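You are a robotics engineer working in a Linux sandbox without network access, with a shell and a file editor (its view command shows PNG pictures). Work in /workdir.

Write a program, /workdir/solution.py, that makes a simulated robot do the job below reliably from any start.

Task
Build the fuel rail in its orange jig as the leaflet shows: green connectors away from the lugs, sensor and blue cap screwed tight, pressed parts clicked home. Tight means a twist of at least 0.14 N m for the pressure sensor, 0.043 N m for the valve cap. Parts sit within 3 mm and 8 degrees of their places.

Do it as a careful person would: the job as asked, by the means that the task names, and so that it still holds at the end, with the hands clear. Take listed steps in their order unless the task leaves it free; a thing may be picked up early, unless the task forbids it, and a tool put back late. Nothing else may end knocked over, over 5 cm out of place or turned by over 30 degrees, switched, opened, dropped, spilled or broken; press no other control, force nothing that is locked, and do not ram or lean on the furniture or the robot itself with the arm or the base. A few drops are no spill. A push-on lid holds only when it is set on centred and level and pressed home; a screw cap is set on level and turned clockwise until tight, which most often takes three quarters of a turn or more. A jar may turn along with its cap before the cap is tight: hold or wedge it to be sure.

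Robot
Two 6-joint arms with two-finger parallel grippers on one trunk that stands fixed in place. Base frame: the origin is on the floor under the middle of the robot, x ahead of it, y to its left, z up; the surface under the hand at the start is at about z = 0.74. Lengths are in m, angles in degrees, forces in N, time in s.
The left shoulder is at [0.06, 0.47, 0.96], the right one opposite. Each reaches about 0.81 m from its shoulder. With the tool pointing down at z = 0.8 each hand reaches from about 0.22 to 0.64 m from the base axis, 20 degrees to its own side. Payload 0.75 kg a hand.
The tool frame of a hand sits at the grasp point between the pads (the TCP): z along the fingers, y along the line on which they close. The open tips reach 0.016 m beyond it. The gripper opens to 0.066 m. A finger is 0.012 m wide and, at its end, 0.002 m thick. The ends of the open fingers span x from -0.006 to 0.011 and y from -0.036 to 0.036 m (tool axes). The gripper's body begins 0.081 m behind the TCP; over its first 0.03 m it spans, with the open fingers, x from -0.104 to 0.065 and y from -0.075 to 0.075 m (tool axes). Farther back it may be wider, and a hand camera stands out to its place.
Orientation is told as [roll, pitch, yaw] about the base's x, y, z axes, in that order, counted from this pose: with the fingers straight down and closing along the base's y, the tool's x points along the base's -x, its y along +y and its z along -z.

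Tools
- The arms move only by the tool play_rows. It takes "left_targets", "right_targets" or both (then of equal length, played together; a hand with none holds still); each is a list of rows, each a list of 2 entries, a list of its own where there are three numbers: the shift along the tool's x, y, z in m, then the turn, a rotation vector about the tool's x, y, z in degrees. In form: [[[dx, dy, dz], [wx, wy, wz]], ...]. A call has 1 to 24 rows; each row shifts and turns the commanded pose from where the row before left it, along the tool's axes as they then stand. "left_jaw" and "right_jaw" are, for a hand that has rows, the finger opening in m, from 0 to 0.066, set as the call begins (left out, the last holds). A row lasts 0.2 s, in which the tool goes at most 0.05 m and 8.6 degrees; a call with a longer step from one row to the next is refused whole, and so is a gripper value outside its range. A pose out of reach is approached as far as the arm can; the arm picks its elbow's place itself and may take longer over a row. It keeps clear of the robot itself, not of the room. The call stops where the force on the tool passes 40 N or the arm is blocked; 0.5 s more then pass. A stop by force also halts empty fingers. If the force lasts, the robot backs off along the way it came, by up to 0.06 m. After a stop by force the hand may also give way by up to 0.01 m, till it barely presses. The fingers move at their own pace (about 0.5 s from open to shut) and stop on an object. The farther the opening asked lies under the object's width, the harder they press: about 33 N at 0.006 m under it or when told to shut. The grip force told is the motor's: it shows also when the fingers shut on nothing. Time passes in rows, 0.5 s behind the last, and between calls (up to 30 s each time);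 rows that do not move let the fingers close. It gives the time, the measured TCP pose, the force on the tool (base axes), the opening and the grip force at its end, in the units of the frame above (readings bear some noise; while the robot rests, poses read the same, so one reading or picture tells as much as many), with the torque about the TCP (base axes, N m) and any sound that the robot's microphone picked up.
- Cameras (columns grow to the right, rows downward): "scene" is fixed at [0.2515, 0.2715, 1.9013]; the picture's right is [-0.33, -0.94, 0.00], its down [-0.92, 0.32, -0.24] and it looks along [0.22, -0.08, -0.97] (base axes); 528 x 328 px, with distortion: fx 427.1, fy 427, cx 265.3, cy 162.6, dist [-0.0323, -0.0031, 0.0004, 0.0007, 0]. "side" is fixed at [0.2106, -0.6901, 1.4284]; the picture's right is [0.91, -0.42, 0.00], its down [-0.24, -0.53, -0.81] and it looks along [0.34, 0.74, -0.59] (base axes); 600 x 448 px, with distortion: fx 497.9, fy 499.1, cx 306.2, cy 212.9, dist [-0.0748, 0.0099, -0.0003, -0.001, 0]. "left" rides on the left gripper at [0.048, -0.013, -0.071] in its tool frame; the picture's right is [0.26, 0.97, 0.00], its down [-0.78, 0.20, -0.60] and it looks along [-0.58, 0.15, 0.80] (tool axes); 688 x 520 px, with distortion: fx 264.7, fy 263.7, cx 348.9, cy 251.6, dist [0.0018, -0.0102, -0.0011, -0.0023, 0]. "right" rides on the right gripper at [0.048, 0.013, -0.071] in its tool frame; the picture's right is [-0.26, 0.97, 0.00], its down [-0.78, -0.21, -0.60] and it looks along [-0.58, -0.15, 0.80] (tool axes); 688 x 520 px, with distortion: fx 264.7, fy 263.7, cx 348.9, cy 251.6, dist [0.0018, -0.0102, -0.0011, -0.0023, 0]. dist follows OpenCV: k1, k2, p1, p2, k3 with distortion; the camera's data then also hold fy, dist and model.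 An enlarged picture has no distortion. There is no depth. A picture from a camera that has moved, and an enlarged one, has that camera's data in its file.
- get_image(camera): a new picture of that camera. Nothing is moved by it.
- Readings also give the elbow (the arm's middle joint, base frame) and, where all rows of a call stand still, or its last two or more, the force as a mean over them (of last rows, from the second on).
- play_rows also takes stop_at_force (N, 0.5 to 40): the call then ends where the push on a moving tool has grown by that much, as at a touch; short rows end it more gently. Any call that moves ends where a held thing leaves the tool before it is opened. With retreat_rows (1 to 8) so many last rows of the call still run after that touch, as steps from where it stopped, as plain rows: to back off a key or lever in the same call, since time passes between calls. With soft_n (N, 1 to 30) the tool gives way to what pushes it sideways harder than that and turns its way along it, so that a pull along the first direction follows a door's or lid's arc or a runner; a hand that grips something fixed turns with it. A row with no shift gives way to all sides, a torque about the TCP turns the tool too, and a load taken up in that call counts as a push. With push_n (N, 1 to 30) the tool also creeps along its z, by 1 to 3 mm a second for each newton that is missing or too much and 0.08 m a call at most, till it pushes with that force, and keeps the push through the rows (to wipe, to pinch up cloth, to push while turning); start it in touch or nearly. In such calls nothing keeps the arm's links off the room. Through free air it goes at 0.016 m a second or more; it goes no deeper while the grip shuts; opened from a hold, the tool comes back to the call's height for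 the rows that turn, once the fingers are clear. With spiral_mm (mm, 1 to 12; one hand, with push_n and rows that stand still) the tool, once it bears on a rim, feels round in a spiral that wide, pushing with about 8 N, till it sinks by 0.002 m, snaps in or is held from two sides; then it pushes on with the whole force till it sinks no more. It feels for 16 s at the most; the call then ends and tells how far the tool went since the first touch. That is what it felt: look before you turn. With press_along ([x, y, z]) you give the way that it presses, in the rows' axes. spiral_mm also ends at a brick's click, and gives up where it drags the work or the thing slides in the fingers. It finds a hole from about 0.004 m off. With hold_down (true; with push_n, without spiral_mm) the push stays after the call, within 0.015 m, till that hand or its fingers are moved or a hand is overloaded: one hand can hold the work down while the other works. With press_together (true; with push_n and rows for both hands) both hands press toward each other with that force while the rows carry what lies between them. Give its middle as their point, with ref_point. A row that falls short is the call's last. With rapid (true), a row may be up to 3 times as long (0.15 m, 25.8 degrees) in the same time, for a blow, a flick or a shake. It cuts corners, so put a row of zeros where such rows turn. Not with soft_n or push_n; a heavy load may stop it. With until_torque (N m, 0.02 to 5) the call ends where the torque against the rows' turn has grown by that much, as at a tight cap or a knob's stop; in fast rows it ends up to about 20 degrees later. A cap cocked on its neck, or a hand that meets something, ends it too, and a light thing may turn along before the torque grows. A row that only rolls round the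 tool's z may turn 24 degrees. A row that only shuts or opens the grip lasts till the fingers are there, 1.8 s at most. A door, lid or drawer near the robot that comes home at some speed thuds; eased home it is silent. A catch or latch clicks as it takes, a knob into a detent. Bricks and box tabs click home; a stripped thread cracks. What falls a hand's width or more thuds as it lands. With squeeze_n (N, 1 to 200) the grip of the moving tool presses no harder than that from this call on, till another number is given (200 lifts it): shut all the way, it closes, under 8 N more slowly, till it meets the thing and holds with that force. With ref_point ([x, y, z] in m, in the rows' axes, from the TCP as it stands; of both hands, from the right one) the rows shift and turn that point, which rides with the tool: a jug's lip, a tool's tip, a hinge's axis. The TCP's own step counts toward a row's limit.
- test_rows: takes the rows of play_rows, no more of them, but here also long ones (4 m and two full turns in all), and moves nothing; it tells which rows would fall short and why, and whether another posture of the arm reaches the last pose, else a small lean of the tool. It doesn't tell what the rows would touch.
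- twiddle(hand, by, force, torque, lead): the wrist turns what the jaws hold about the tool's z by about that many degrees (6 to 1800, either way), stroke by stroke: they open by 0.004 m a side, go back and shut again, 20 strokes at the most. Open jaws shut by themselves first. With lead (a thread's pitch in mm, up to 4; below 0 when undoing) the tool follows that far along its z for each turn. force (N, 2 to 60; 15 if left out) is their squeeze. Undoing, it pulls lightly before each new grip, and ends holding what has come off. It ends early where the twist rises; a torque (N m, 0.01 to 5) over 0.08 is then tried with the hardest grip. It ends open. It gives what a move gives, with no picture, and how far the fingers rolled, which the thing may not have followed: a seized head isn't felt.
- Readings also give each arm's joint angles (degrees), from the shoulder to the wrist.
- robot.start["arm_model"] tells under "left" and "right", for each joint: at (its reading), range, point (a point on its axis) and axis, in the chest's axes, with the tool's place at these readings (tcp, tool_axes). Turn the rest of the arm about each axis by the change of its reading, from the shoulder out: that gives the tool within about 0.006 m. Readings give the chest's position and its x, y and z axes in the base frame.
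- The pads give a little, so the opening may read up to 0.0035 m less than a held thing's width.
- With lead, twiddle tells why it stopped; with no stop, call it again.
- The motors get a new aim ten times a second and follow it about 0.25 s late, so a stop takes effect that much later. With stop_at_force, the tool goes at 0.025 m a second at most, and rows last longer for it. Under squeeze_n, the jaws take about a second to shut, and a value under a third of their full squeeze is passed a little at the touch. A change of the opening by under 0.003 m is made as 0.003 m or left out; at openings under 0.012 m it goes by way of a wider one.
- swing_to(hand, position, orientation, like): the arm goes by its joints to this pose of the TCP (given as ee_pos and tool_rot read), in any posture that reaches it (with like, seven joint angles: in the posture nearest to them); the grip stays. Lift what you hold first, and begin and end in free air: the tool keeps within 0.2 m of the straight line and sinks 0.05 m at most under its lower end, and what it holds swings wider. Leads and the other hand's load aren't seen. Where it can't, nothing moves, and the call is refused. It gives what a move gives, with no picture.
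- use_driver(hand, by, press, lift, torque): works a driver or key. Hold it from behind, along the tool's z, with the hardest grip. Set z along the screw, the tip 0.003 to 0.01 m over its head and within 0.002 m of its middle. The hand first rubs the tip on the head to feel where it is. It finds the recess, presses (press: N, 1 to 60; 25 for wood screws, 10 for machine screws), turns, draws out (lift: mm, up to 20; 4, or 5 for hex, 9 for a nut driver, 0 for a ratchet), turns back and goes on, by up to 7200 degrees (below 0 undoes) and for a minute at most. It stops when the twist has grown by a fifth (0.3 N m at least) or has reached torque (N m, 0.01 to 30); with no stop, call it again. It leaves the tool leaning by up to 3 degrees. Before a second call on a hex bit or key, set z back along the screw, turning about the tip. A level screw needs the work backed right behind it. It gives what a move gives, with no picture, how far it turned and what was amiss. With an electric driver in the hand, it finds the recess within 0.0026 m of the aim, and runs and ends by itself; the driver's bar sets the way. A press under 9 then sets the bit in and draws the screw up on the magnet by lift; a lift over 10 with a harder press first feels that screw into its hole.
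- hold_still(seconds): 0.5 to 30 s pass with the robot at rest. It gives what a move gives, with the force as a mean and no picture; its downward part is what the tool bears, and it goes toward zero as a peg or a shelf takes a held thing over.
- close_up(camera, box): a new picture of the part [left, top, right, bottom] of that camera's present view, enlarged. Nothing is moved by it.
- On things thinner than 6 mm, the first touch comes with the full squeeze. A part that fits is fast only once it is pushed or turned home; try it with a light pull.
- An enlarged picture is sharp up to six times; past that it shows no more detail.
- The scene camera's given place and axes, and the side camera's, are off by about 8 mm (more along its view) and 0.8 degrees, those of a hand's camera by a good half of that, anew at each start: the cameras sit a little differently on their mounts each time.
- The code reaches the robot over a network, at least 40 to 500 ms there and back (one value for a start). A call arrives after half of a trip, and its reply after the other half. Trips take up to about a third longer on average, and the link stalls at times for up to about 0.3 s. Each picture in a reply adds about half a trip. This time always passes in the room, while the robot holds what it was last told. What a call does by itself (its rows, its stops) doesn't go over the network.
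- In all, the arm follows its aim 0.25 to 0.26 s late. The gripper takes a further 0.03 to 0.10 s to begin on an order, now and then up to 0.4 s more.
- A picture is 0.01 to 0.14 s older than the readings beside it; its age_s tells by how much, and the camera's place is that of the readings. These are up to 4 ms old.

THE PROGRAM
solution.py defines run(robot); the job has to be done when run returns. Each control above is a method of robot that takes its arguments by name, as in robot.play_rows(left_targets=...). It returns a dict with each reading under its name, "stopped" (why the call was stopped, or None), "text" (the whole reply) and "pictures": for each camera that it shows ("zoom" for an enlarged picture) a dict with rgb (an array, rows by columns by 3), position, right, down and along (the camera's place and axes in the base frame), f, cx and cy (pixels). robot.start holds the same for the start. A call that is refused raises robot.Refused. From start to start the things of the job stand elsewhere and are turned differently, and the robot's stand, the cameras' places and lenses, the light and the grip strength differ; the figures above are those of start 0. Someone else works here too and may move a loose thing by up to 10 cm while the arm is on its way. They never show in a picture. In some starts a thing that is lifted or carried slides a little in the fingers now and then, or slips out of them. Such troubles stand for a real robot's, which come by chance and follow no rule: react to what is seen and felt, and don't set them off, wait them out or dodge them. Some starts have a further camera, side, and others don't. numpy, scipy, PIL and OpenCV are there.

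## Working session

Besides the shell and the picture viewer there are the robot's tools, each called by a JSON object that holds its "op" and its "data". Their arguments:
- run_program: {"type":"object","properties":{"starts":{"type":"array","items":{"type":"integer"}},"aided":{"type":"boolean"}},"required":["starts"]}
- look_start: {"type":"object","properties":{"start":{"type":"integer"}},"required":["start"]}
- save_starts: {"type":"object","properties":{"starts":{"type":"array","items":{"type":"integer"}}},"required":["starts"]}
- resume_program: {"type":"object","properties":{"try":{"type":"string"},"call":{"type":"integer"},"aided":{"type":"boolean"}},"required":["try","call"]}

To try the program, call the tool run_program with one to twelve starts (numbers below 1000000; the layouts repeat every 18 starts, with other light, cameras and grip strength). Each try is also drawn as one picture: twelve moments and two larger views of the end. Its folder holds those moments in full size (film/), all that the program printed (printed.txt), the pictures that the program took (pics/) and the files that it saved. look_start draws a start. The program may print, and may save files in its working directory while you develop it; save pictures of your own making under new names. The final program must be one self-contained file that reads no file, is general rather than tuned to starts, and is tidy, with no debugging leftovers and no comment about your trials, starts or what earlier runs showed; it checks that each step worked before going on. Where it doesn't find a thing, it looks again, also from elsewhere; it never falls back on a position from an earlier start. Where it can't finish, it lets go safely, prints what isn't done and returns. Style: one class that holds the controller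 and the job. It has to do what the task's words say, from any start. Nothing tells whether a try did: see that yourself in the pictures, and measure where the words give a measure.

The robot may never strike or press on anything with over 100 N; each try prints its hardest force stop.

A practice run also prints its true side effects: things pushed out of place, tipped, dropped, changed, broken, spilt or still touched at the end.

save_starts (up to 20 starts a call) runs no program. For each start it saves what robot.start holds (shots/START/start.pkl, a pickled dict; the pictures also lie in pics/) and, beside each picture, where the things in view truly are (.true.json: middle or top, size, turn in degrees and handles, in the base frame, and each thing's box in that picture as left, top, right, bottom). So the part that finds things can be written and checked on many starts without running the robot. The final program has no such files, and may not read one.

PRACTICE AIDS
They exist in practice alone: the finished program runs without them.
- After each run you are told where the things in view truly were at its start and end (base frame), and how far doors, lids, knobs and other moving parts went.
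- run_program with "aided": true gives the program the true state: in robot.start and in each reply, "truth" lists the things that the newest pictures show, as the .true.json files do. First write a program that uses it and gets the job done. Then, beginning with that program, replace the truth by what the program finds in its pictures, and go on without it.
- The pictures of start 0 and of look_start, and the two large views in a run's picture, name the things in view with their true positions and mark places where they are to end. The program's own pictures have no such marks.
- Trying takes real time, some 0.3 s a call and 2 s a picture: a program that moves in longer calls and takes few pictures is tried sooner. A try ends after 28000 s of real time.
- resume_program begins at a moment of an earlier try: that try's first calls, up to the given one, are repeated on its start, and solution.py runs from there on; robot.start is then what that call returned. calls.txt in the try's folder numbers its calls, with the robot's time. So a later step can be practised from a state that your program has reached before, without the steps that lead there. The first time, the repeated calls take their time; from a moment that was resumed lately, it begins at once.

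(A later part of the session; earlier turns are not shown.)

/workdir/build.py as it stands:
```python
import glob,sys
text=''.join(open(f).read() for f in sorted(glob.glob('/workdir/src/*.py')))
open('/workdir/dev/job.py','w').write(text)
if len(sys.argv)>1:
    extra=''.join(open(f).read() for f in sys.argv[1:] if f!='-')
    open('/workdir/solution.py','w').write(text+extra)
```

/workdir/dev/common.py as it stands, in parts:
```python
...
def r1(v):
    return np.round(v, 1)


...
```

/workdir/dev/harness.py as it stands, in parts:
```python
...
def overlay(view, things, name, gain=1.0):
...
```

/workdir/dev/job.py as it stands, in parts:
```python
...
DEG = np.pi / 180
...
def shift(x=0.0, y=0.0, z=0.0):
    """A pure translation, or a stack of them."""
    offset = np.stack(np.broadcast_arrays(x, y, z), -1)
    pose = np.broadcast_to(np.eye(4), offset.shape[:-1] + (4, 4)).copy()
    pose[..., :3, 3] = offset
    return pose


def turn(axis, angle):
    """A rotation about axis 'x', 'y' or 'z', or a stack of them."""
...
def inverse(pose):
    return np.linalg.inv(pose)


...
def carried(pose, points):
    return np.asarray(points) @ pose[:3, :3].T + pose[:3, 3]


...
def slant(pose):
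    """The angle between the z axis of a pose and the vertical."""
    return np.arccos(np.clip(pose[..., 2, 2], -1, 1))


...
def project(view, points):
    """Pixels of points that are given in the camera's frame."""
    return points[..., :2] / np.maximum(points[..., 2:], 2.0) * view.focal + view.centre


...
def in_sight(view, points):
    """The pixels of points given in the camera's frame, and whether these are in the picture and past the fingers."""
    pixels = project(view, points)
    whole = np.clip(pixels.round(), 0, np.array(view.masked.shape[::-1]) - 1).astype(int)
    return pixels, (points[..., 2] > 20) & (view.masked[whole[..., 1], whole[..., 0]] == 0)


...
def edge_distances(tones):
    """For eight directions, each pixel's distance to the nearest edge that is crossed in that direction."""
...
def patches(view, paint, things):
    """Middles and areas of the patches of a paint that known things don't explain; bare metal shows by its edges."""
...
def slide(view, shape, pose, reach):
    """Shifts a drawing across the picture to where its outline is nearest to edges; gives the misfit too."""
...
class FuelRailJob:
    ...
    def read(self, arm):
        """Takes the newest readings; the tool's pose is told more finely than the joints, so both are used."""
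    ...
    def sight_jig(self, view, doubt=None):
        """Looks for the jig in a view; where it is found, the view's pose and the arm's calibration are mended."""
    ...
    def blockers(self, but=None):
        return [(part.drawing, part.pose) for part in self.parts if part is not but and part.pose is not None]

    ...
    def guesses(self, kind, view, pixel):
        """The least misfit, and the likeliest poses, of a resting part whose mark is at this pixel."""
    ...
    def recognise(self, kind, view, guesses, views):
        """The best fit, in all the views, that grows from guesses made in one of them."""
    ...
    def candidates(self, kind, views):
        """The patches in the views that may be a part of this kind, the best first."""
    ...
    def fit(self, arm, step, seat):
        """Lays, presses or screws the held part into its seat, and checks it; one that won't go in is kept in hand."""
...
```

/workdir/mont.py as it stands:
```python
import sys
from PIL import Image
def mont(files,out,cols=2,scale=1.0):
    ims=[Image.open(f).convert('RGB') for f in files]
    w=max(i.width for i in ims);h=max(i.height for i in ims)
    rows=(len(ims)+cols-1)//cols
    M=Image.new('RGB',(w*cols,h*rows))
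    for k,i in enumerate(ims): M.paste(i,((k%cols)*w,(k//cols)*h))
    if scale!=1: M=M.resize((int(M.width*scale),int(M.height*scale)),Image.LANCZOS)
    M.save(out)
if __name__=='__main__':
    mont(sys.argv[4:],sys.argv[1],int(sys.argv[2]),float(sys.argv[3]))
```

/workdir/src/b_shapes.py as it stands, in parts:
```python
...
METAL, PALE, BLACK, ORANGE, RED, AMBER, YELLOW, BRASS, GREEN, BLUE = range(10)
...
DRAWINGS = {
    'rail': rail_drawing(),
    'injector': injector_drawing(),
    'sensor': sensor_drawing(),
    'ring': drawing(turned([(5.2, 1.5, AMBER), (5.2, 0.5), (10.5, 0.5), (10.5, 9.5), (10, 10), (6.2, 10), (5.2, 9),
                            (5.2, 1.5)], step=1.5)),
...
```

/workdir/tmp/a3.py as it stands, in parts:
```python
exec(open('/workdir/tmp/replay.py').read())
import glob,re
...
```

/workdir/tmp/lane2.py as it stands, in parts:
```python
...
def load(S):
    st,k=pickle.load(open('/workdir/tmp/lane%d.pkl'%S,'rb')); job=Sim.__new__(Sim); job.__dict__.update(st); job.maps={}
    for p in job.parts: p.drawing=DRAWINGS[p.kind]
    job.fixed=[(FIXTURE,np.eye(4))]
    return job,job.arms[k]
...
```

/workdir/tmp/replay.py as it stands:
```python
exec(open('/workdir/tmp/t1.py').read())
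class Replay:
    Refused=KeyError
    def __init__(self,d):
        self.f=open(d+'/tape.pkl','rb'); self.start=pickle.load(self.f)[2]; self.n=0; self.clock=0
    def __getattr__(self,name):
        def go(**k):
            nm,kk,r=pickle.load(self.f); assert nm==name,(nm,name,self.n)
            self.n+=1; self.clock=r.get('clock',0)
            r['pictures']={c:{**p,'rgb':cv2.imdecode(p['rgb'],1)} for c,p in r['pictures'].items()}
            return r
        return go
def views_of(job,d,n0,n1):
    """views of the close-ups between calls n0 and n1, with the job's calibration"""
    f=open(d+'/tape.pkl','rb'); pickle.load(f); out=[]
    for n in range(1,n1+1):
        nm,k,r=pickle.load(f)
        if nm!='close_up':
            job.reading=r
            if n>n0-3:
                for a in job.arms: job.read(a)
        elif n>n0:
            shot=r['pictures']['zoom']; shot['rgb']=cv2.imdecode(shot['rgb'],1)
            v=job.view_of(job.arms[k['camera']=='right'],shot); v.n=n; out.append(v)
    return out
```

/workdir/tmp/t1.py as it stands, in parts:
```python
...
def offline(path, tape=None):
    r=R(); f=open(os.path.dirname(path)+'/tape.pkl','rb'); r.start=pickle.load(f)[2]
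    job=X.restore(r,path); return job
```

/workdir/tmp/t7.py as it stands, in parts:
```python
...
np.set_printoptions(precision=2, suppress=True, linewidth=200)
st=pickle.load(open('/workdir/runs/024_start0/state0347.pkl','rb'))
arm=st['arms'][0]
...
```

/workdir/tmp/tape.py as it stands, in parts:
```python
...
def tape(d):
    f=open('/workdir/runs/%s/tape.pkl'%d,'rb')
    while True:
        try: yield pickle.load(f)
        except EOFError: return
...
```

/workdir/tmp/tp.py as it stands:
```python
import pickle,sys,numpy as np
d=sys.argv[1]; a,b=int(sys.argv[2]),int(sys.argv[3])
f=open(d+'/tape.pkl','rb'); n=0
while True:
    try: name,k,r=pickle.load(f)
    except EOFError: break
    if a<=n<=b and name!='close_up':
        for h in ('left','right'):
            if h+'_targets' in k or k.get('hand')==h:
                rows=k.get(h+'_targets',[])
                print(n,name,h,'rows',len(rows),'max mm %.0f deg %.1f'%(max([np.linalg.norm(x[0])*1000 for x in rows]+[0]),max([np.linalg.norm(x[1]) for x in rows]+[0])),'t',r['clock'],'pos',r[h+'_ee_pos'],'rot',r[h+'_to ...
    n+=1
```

```bash
cd /workdir && python3 tmp/tp.py runs/058_start73 603 622 | cut -c1-260; python3 - <<'EOF'
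import pickle
f=open('/workdir/runs/058_start73/tape.pkl','rb'); pickle.load(f)
for n in range(1,622):
    nm,k,r=pickle.load(f)
    if 606<=n<=619:
        print(n,[l for l in r['text'].split('\n') if not l.startswith(('left','right','chest','clock'))])
EOF
grep -h "push .*CLICK" runs/058_start*/log.txt | awk '{n=0; for(i=1;i<=NF;i++) if($i ~ /^[0-9]+:/) last=$i; split(last,a,":"); print a[1]}' | sort -n | uniq -c; python3 mont.py tmp/o.png 3 0.8 runs/058_start73/f0596_62.jpg runs/058_start73/f0623_65.jpg runs/058_start73/f0664_72.jpg runs/058_start73/f0743_81.jpg runs/058_start73/f0745_82.jpg runs/058_start90/f0183_12.jpg
```

```text
603 play_rows right rows 3 max mm 5 deg 1.2 t 1233.0 pos [0.507, -0.1509, 0.855] rot [-0.6, -0.1, -40.5] w 0.0139 ff 33.1 F [-19.7, -14.1, 0.5]  
604 play_rows right rows 3 max mm 10 deg 1.1 t 1234.2 pos [0.5072, -0.1506, 0.8517] rot [-0.4, 0.0, -40.7] w 0.0139 ff 32.7 F [13.6, 9.9, 12.4]  
605 play_rows right rows 3 max mm 3 deg 0.2 t 1235.5 pos [0.5074, -0.1503, 0.8516] rot [-0.4, -0.2, -40.6] w 0.0139 ff 33.3 F [7.7, 5.7, 13.4]  
606 play_rows right rows 3 max mm 3 deg 0.4 t 1236.8 pos [0.5075, -0.1502, 0.8514] rot [-0.2, -0.2, -40.8] w 0.0139 ff 32.9 F [-5.7, -3.9, 11.3]  
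607 play_rows right rows 3 max mm 2 deg 0.6 t 1238.0 pos [0.5076, -0.1502, 0.8516] rot [-0.2, -0.2, -40.4] w 0.0139 ff 33.0 F [0.8, 2.7, 13.8]  
608 play_rows right rows 3 max mm 3 deg 0.6 t 1239.3 pos [0.5076, -0.1502, 0.8516] rot [-0.2, -0.2, -40.7] w 0.0139 ff 33.5 F [-0.9, -1.0, 16.1]  
609 play_rows right rows 3 max mm 4 deg 0.6 t 1240.5 pos [0.5077, -0.1501, 0.8516] rot [-0.3, -0.2, -40.7] w 0.0139 ff 32.9 F [-15.0, -9.3, 14.4]  
610 play_rows right rows 3 max mm 8 deg 1.0 t 1241.8 pos [0.5072, -0.1507, 0.8501] rot [-0.3, -0.2, -40.7] w 0.0139 ff 32.5 F [-13.4, -8.3, 14.5]  
611 play_rows right rows 3 max mm 6 deg 1.0 t 1243.0 pos [0.5076, -0.1504, 0.85] rot [-0.5, -0.1, -40.7] w 0.0139 ff 32.7 F [-21.0, -14.2, 15.9]  
612 play_rows right rows 3 max mm 11 deg 1.5 t 1244.3 pos [0.5077, -0.1503, 0.8495] rot [-0.5, -0.1, -40.6] w 0.0139 ff 33.2 F [8.8, 7.2, 23.8]  
613 play_rows right rows 3 max mm 5 deg 0.6 t 1245.6 pos [0.5076, -0.1506, 0.8489] rot [-0.5, -0.1, -40.5] w 0.0139 ff 33.0 F [4.3, 2.7, 24.8]  
614 play_rows right rows 3 max mm 5 deg 0.5 t 1246.8 pos [0.508, -0.1506, 0.8475] rot [-0.4, -0.2, -40.8] w 0.0139 ff 32.3 F [10.7, 7.0, 31.4]  
615 play_rows right rows 3 max mm 2 deg 0.5 t 1248.1 pos [0.508, -0.1506, 0.8474] rot [-0.4, -0.2, -40.6] w 0.0139 ff 33.2 F [10.4, 7.4, 32.2]  
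616 play_rows right rows 3 max mm 5 deg 0.7 t 1249.4 pos [0.5077, -0.1505, 0.8475] rot [-0.4, -0.1, -40.6] w 0.0139 ff 33.0 F [-4.3, -1.6, -0.5] stopped in row 3 (right hand): the force on the tool passed its limit at 40 N (the readings are from after the stop
617 swing_to right rows 0 max mm 0 deg 0.0 t 1250.2 pos [0.5077, -0.1505, 0.8477] rot [-0.4, -0.1, -40.6] w 0.0139 ff 32.4 F [7.3, 6.0, 0.7]  
618 play_rows right rows 4 max mm 29 deg 3.2 t 1251.6 pos [0.5071, -0.1509, 0.8478] rot [-0.1, -0.2, -40.6] w 0.0139 ff 32.9 F [-16.5, -11.3, -2.9] stopped in row 4 (right hand): the force on the tool passed its limit at 40 N (the readings are from after the s
619 swing_to right rows 0 max mm 0 deg 0.0 t 1252.5 pos [0.5075, -0.1507, 0.8479] rot [0.0, -0.2, -40.5] w 0.0139 ff 32.5 F [11.3, 7.4, 2.0]  
620 swing_to right rows 0 max mm 0 deg 0.0 t 1253.3 pos [0.5076, -0.1507, 0.8478] rot [0.0, -0.2, -40.5] w 0.0139 ff 32.6 F [7.1, 5.0, 0.5]  
621 play_rows right rows 1 max mm 0 deg 0.0 t 1254.4 pos [0.508, -0.1503, 0.848] rot [0.2, -0.3, -40.5] w 0.025 ff 0.1 F [11.4, 7.3, -0.1]  
622 play_rows right rows 5 max mm 27 deg 1.7 t 1256.0 pos [0.5081, -0.1506, 0.8822] rot [0.1, -0.3, -40.6] w 0.025 ff 0.1 F [5.2, 4.9, -0.3]  
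606 []
607 []
608 []
609 []
610 []
611 []
612 []
613 []
614 []
615 []
616 ['stops so far: 1, the hardest at 40 N', 'stopped in row 3 (right hand): the force on the tool passed its limit at 40 N (the readings are from after the stop); the commanded pose is now the measured one']
617 ['stops so far: 1, the hardest at 40 N']
618 ['stops so far: 2, the hardest at 40 N', 'stopped in row 4 (right hand): the force on the tool passed its limit at 40 N (the readings are from after the stop); the commanded pose is now the measured one']
619 ['stops so far: 2, the hardest at 40 N']
      2 3
      9 5
     11 7
      9 9
     12 12
     13 15
     15 18
     10 21
      4 24
      2 27
```

View /workdir/tmp/o.png

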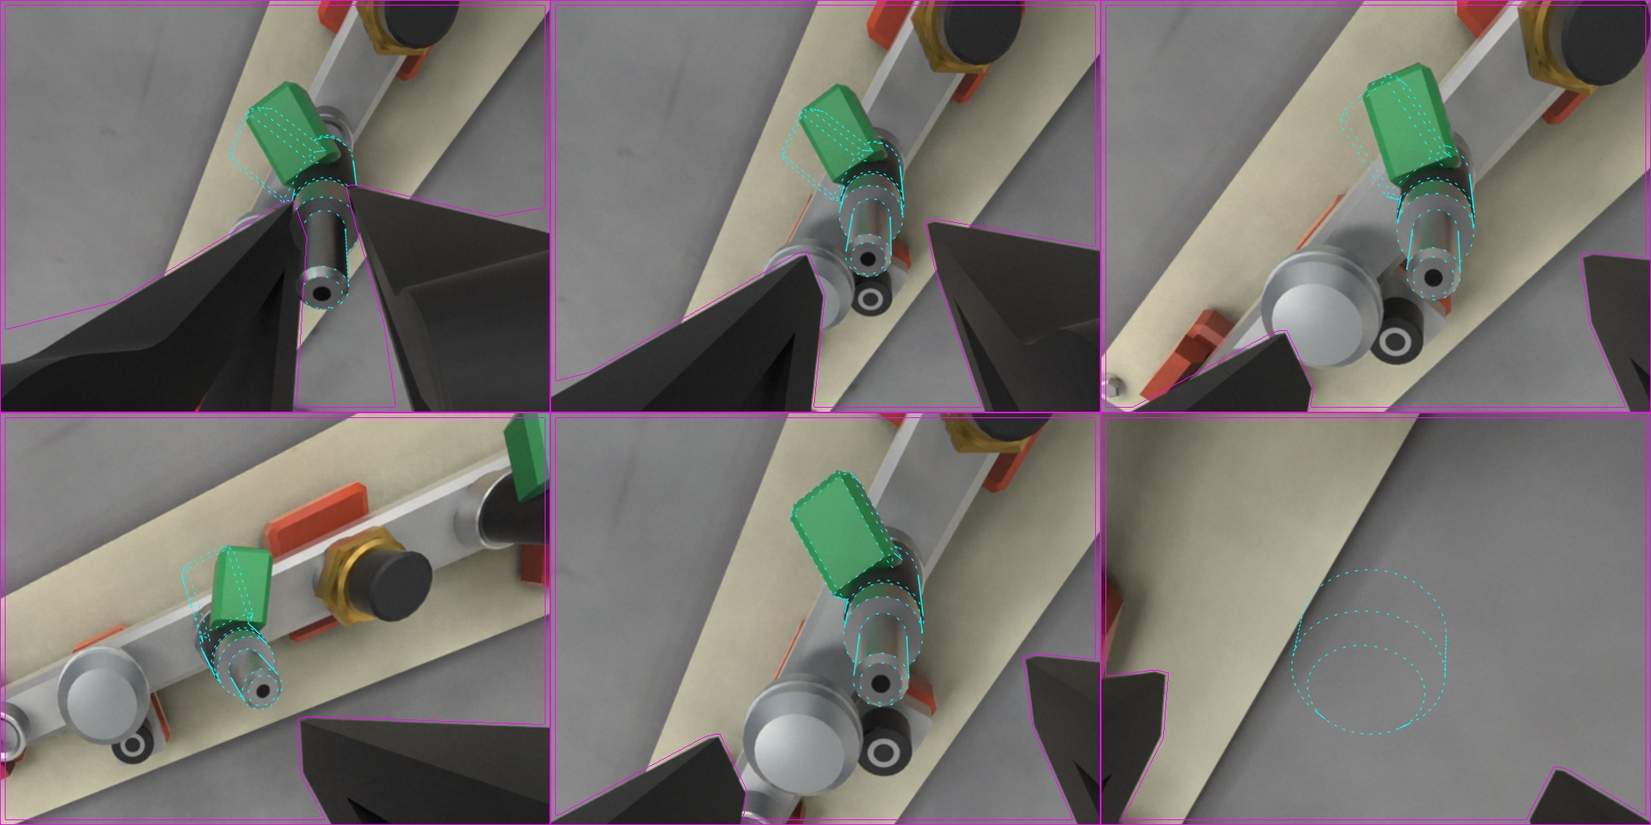

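```bash
cd /workdir && python3 build.py && cat > tmp/a5.py <<'EOF'
exec(open('/workdir/tmp/replay.py').read())
d='/workdir/runs/058_start90'
job=offline(d+'/state0347.pkl')
true=carried(job.base,np.array([615,229,756.])); print(true)
for n0,n1 in ((183,198),(198,245)):
    views=views_of(job,d,n0,n1)
    for v in views: job.sight_jig(v); v.distances=edge_distances(v.tones)
    ims=[]
    for v in views:
        px,ok=in_sight(v,carried(inverse(v.pose),true[None]))
        if ok[0]:
            ps=patches(v,METAL,job.blockers())
            near=[(np.round(p),round(a)) for p,a in ps if np.linalg.norm(p-px[0])<60]
            print(v.n,px[0].round(),near,len(ps))
            for p,a in near:
                m,g=job.guesses('damper',v,p); fit=job.recognise('damper',v,g,views); print('   misfit %.2f merit %.2f'%(m,fit.merit),r1(carried(fit.pose,DRAWINGS['damper'].middle)),round(slant(fit.pose)/DEG))
            im=overlay(v,[],None); x,y=np.clip(px[0].astype(int),100,[588,420]); ims.append(cv2.resize(im[y-100:y+100,x-100:x+100],None,fx=1.5,fy=1.5))
    cv2.imwrite('/workdir/tmp/o%d.png'%n0,np.hstack(ims[:6]))
    c=job.candidates('damper',views); print([(r1(p.spot[:2]),round(p.misfit,2)) for p in c][:20])
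EOF
python3 tmp/a5.py; python3 mont.py tmp/o.png 1 1 tmp/o183.png tmp/o198.png; grep -n "^MARKS" -A11 src/b_shapes.py
```

```text
[-133.24   94.46   16.  ]
185 [663. 110.] [(array([671, 125]), 737)] 8
   misfit 0.58 merit 0.44 [-132.3  109.7   18.8] 125
186 [107. 116.] [(array([116, 121]), 1125)] 15
   misfit 0.33 merit 0.44 [-132.4  109.7   19.3] 125
188 [605. 123.] [(array([620, 130]), 1202)] 10
   misfit 0.30 merit 0.44 [-132.4  109.5   19.2] 126
189 [ 49. 128.] [(array([ 60, 131]), 1032)] 16
   misfit 0.31 merit 0.44 [-132.4  109.6   19.1] 126
192 [148. 211.] [(array([167, 219]), 1126)] 15
   misfit 0.35 merit 0.42 [-131.1  105.8   16.6] 125
194 [480. 122.] [(array([502, 104]), 1050)] 9
   misfit 0.39 merit 0.39 [-126.6  105.7   18.6] 133
197 [655. 302.] [(array([660, 282]), 944)] 12
   misfit 0.42 merit 0.42 [-131.9  110.    17.7] 129
198 [ 99. 304.] [(array([106, 281]), 934)] 14
   misfit 0.42 merit 0.42 [-132.4  109.4   18.9] 124
[(array([-134.1,  101. ]), np.float64(0.33)), (array([-129. ,  111.4]), np.float64(0.42)), (array([-265.8,  -44.5]), np.float64(0.49)), (array([-34.3, -50.4]), np.float64(0.52)), (array([-123.1,   24.9]), np.float64(0.55)), (array([-27. , 257.1]), np.float64(0.56)), (array([-47.3, -78.7]), np.float64(0.56)), (array([-35.8, 269.2]), np.float64(0.56)), (array([-112.4,  -77.1]), np.float64(0.56)), (array([56.1, 23.4]), np.float64(0.57)), (array([-58.5,  22.2]), np.float64(0.58)), (array([-130.6,  103.3]), np.float64(0.58)), (array([-58.9,  23. ]), np.float64(0.58)), (array([-125. ,   23.7]), np.float64(0.58)), (array([-27.8, 254. ]), np.float64(0.59)), (array([-272.3,  179.5]), np.float64(0.6)), (array([-58.1, -77.1]), np.float64(0.6)), (array([200.8, 300.5]), np.float64(0.61)), (array([208.8, 285.8]), np.float64(0.62)), (array([-304.4,  -52.1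]), np.float64(0.63))]
201 [316. 287.] [(array([334, 258]), 932)] 15
   misfit 0.38 merit 0.34 [-134.1  110.7   19.2] 133
212 [555. 193.] [(array([578, 157]), 1012)] 13
   misfit 0.34 merit 0.40 [-130.1  109.6   12.9] 52
215 [329. 354.] [(array([338, 318]), 977)] 8
   misfit 0.39 merit 0.42 [-130.6  111.3   13.2] 53
221 [344.  13.] [(array([367,  12]), 437)] 8
   misfit 0.67 merit 0.31 [-124.6  108.5   14.1] 54
[(array([-127.1,  119.7]), np.float64(0.34)), (array([-125.3,  116.6]), np.float64(0.39)), (array([413.8, 102.9]), np.float64(0.39)), (array([-124.6,  120.4]), np.float64(0.42)), (array([360.4,  57.3]), np.float64(0.44)), (array([452.7, 133.3]), np.float64(0.45)), (array([ -61.3, -126.1]), np.float64(0.46)), (array([-168.9, -132.5]), np.float64(0.46)), (array([366.2,  57.3]), np.float64(0.48)), (array([408.2, 121.5]), np.float64(0.49)), (array([-448.5, -311.5]), np.float64(0.49)), (array([ -31. , -123.1]), np.float64(0.5)), (array([-14.2, -49.5]), np.float64(0.51)), (array([-109. ,  -69.7]), np.float64(0.51)), (array([456.8, 128.8]), np.float64(0.52)), (array([271.3, 177.4]), np.float64(0.52)), (array([-32.2, 270.1]), np.float64(0.53)), (array([-151.6, -316.6]), np.float64(0.53)), (array([-266.1,  -84.7]), np.float64(0.54)), (array([-377.5,   92.1]), np.float64(0.54))]
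231:MARKS = {
232-    'rail': (BRASS, (-93, 0, 27), 30, ((0, 0),)),
233-    'injector': (GREEN, (0, -17, 26), 60, ((80, 0), (94, 0), (80, 180), (94, 180), (88, -40), (88, -140))),
234-    'sensor': (BRASS, (0, 0, 15), 120, ((88, 0), (100, 0), (88, 30), (100, 30), (55, 0), (0, 0), (180, 0))),
235-    'ring': (AMBER, (0, 0, 6), 90, ((0, 0), (90, 0))),
236-    'nozzle cap': (YELLOW, (0, 0, 9), 80, ANY_WAY),
237-    'inlet cap': (RED, (0, 0, 9), 80, ANY_WAY),
238-    'valve cap': (BLUE, (0, 0, 8), 70, ANY_WAY),
239-    'bush': (BLACK, (0, 0, 13), 110, ANY_WAY),
240-    'damper': (METAL, (0, 0, 19), 150, (*ANY_WAY, (51, 0), (129, 0))),
241-}
242-
```

View /workdir/tmp/o.png

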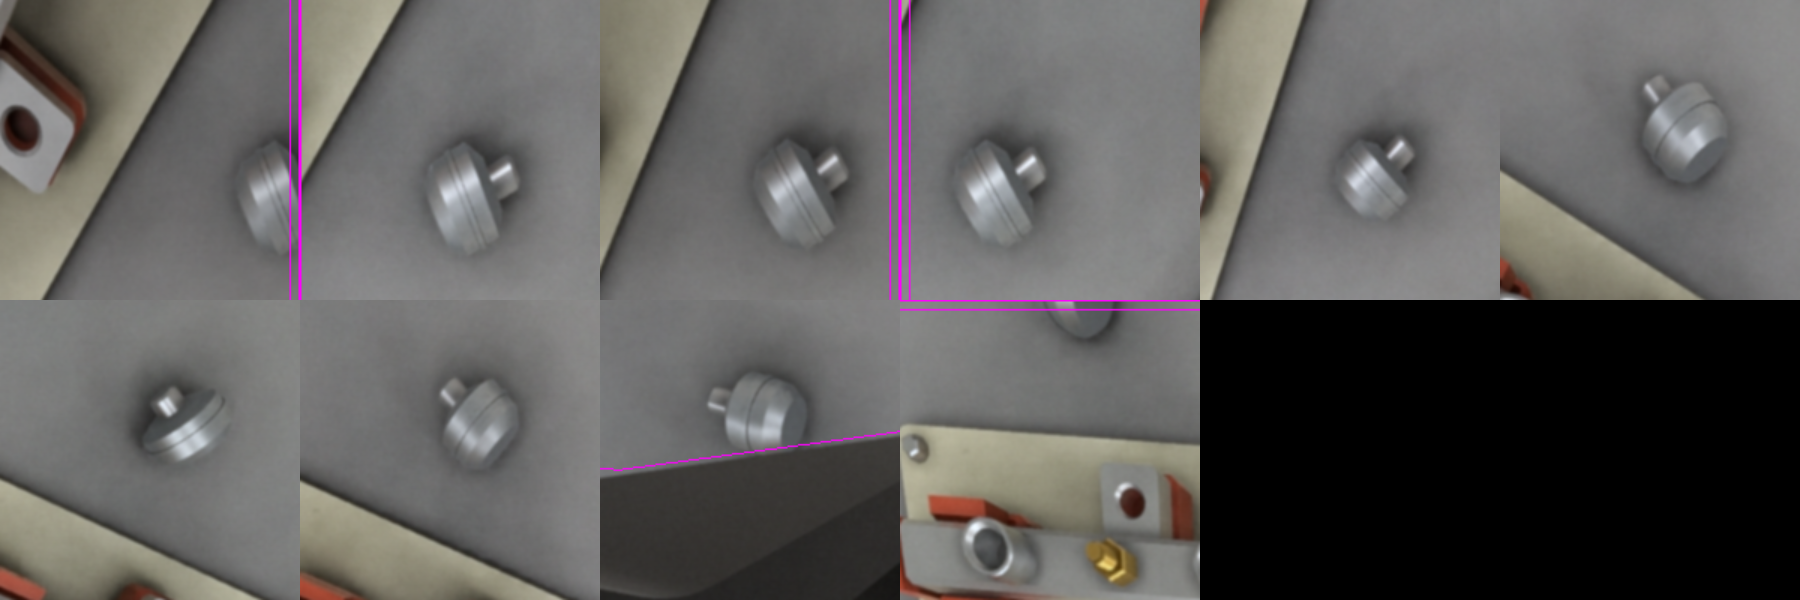

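```bash
cd /workdir && for d in runs/058_* runs/055_*; do echo -n "${d:5}: "; grep -A1 "take damper" $d/log.txt | awk '/take/{printf "tilt %s z %s ", $NF, $(NF-2)} /follow/{printf "m %s %s; ", $8, $6}'; echo; done; cat > tmp/a6.py <<'EOF'
exec(open('/workdir/tmp/replay.py').read())
d='/workdir/runs/058_start90'
job=offline(d+'/state0347.pkl')
true=np.array([-133,108,16.])
views=views_of(job,d,183,198)
for v in views: job.sight_jig(v); v.distances=edge_distances(v.tones)
views=[v for v in views if in_sight(v,carried(inverse(v.pose),true[None]))[1][0]]
shape=DRAWINGS['damper']; res=[]
for tilt in (51,70,90,110,129):
    best=Record(merit=-1)
    for yaw in range(0,360,20):
        pose=turn('z',yaw*DEG)@turn('y',tilt*DEG); pose=shift(*(true-carried(pose,(0,0,19))))@pose
        pose=shift(z=0.3-carried(pose,shape.corners)[:,2].min())@pose
        m,pose=slide(views[2],shape,pose,15)
        if m>0.55: continue
        fit=job.recognise('damper',views[2],[pose],views); fit.m=m
        best=max(best,fit,key=lambda o:o.merit)
    if best.merit>0: print(tilt,'%.2f misfit %.2f'%(best.merit,best.m),round(slant(best.pose)/DEG),r1(carried(best.pose,shape.middle)),best.stray); res.append(best)
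rows=[]
for best in sorted(res,key=lambda o:-o.merit)[:2]:
    ims=[]
    for v in views[1:]:
        px=project(v,carried(inverse(v.pose),true))
        im=overlay(v,[(shape,best.pose)],None); x,y=np.clip(px.astype(int),60,[628,460]); ims.append(cv2.resize(im[y-60:y+60,x-60:x+60],None,fx=2.5,fy=2.5,interpolation=cv2.INTER_CUBIC))
    rows.append(np.hstack(ims[:6]))
cv2.imwrite('/workdir/tmp/o.png',np.vstack(rows))
EOF
python3 tmp/a6.py; grep -n "^def turned" -A42 src/b_shapes.py
```

```text
058_start72: tilt 0 z -0.4] m 0.72 f0185_12.jpg; 
058_start73: tilt 0 z -0.4] m 0.70 f0164_10.jpg; 
058_start74: tilt 89 z ] m 0.77 f0190_14.jpg; tilt 90 z 16.3] m 0.57 f0205_16.jpg; 
058_start75: tilt 0 z -0.1] m 0.68 f0219_24.jpg; 
058_start76: tilt 0 z ] m 0.11 f0169_11.jpg; tilt 48 z 1.8] m 0.67 f0177_18.jpg; tilt 0 z 0.1] m 0.69 f0189_20.jpg; 
058_start77: tilt 0 z 7.1] m 0.84 f0184_13.jpg; tilt 0 z 0.1] m 0.75 f0200_15.jpg; 
058_start78: tilt 0 z -0.8] m 0.68 f0180_12.jpg; 
058_start79: tilt 180 z 32.5] m 0.69 f0175_11.jpg; 
058_start81: tilt 89 z 15.4] m 0.70 f0200_14.jpg; 
058_start88: tilt 0 z -0.1] m 0.75 f0181_12.jpg; 
058_start90: tilt 0 z -0.7] m 0.12 f0183_12.jpg; 
058_start99: tilt 89 z 15.7] m 0.73 f0206_16.jpg; tilt 90 z 15.8] m 0.68 f0222_19.jpg; 
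055_start20: tilt 89 z 14.3] m 0.75 f0194_14.jpg; tilt 90 z 16.3] m 0.59 f0209_16.jpg; 
055_start23: tilt 0 z 7.7] m 0.70 f0140_4.jpg; tilt 0 z 0.1] m 0.71 f0205_15.jpg; 
055_start45: tilt 89 z 15.2] m 0.67 f0265_17.jpg; 
055_start52: tilt 0 z -0.3] m 0.80 f0199_13.jpg; 
055_start54: tilt 0 z -0.8] m 0.74 f0174_12.jpg; 
055_start63: tilt 90 z 15.8] m 0.70 f0223_18.jpg; 
055_start65: tilt 0 z -0.3] m 0.61 f0225_11.jpg; tilt 48 z 0.8] m 0.65 f0241_12.jpg; 
055_start70: tilt 0 z -0.6] m 0.81 f0185_12.jpg; 
055_start83: tilt 0 z -0.4] m 0.63 f0168_10.jpg; 
51 0.41 misfit 0.38 53 [-131.   111.9   11.3] 1.0822378532630867
70 0.39 misfit 0.45 70 [-127.6  112.8   13.2] 1.0525165151315767
90 0.55 misfit 0.35 89 [-129.4  110.5   15.4] 0.6124206535441266
110 0.40 misfit 0.42 115 [-130.6  106.6   15.4] 1.558213845842999
129 0.43 misfit 0.38 126 [-132.7  109.1   20. ] 0.8169252834776102
29:def turned(profile, x=0.0, y=0.0, step=2.0, opaque=True):
30-    """A round piece from its profile of (radius, height[, paint from here on]), drawn up the outside."""
31-    knots = np.array([knot[:2] for knot in profile], float)
32-    paints = []
33-    for knot in profile:
34-        paints.append(knot[2] if len(knot) > 2 else paints[-1])
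35-    ways = unit(np.diff(knots, axis=0))
36-    creases, bands, cones, hulls = [], [], [], []
37-    for k in range(1, len(knots) - 1):
38-        (radius, z), before, after = knots[k], ways[k - 1], ways[k]
39-        count = max(10, int(2 * np.pi * radius / step))
40-        for angle in (np.arange(count) + 0.37 * k) * 2 * np.pi / count:
41-            c, s = np.cos(angle), np.sin(angle)
42-            flat = np.array([(before[1], -before[0]), (after[1], -after[0]), -before, after])
43-            creases.append(np.r_[x + radius * c, y + radius * s, z, -s, c, 0,
44-                                 (flat[:, [0, 0, 1]] * [c, s, 1]).ravel(), paints[k - 1], paints[k]])
45-    around = np.arange(12) * np.pi / 6
46-    for low, high, way, paint in zip(knots, knots[1:], ways, paints):
47-        count = int(np.linalg.norm(high - low) / step * 1.5 + 0.3) if way[1] > 0.3 else 0
48-        bands += [np.r_[x, y, low + (i + 0.5) / count * (high - low), way, paint] for i in range(count)]
49-        cones.append(np.r_[x, y, low, high - low])
50-        if way[1] > 0.3:
51-            rims = [np.c_[x + r * np.cos(around), y + r * np.sin(around), np.full(12, z)]
52-                    for r, z in np.linspace(low, high, 2 + int(abs(high - low)[0] / 1.5))]
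53-            hulls += [np.vstack(pair) for pair in zip(rims, rims[1:])]
54-    return Record(creases=creases, bands=bands, cones=cones * opaque, planes=[], hulls=hulls * opaque)
55-
56-
57-def bulk(corners):
58-    """A piece that is only in the way; its edges aren't looked for."""
59-    return Record(creases=[], bands=[], cones=[], planes=[], hulls=[np.array(corners, float)])
60-
61-
62-def block(x0, x1, y0, y1, z0, z1, chamfer=0.0):
63-    corners = []
64-    for x, dx in ((x0, chamfer), (x1, -chamfer)):
65-        for y, dy in ((y0, chamfer), (y1, -chamfer)):
66-            corners += [(u, v, z) for u, v in ((x + dx, y), (x, y + dy)) for z in (z0, z1 - chamfer)]
67-            corners.append((x + dx, y + dy, z1))
68-    return np.unique(corners, axis=0)
69-
70-
71-def plate(x, y, half_x, half_y, radius, z0, z1):
```

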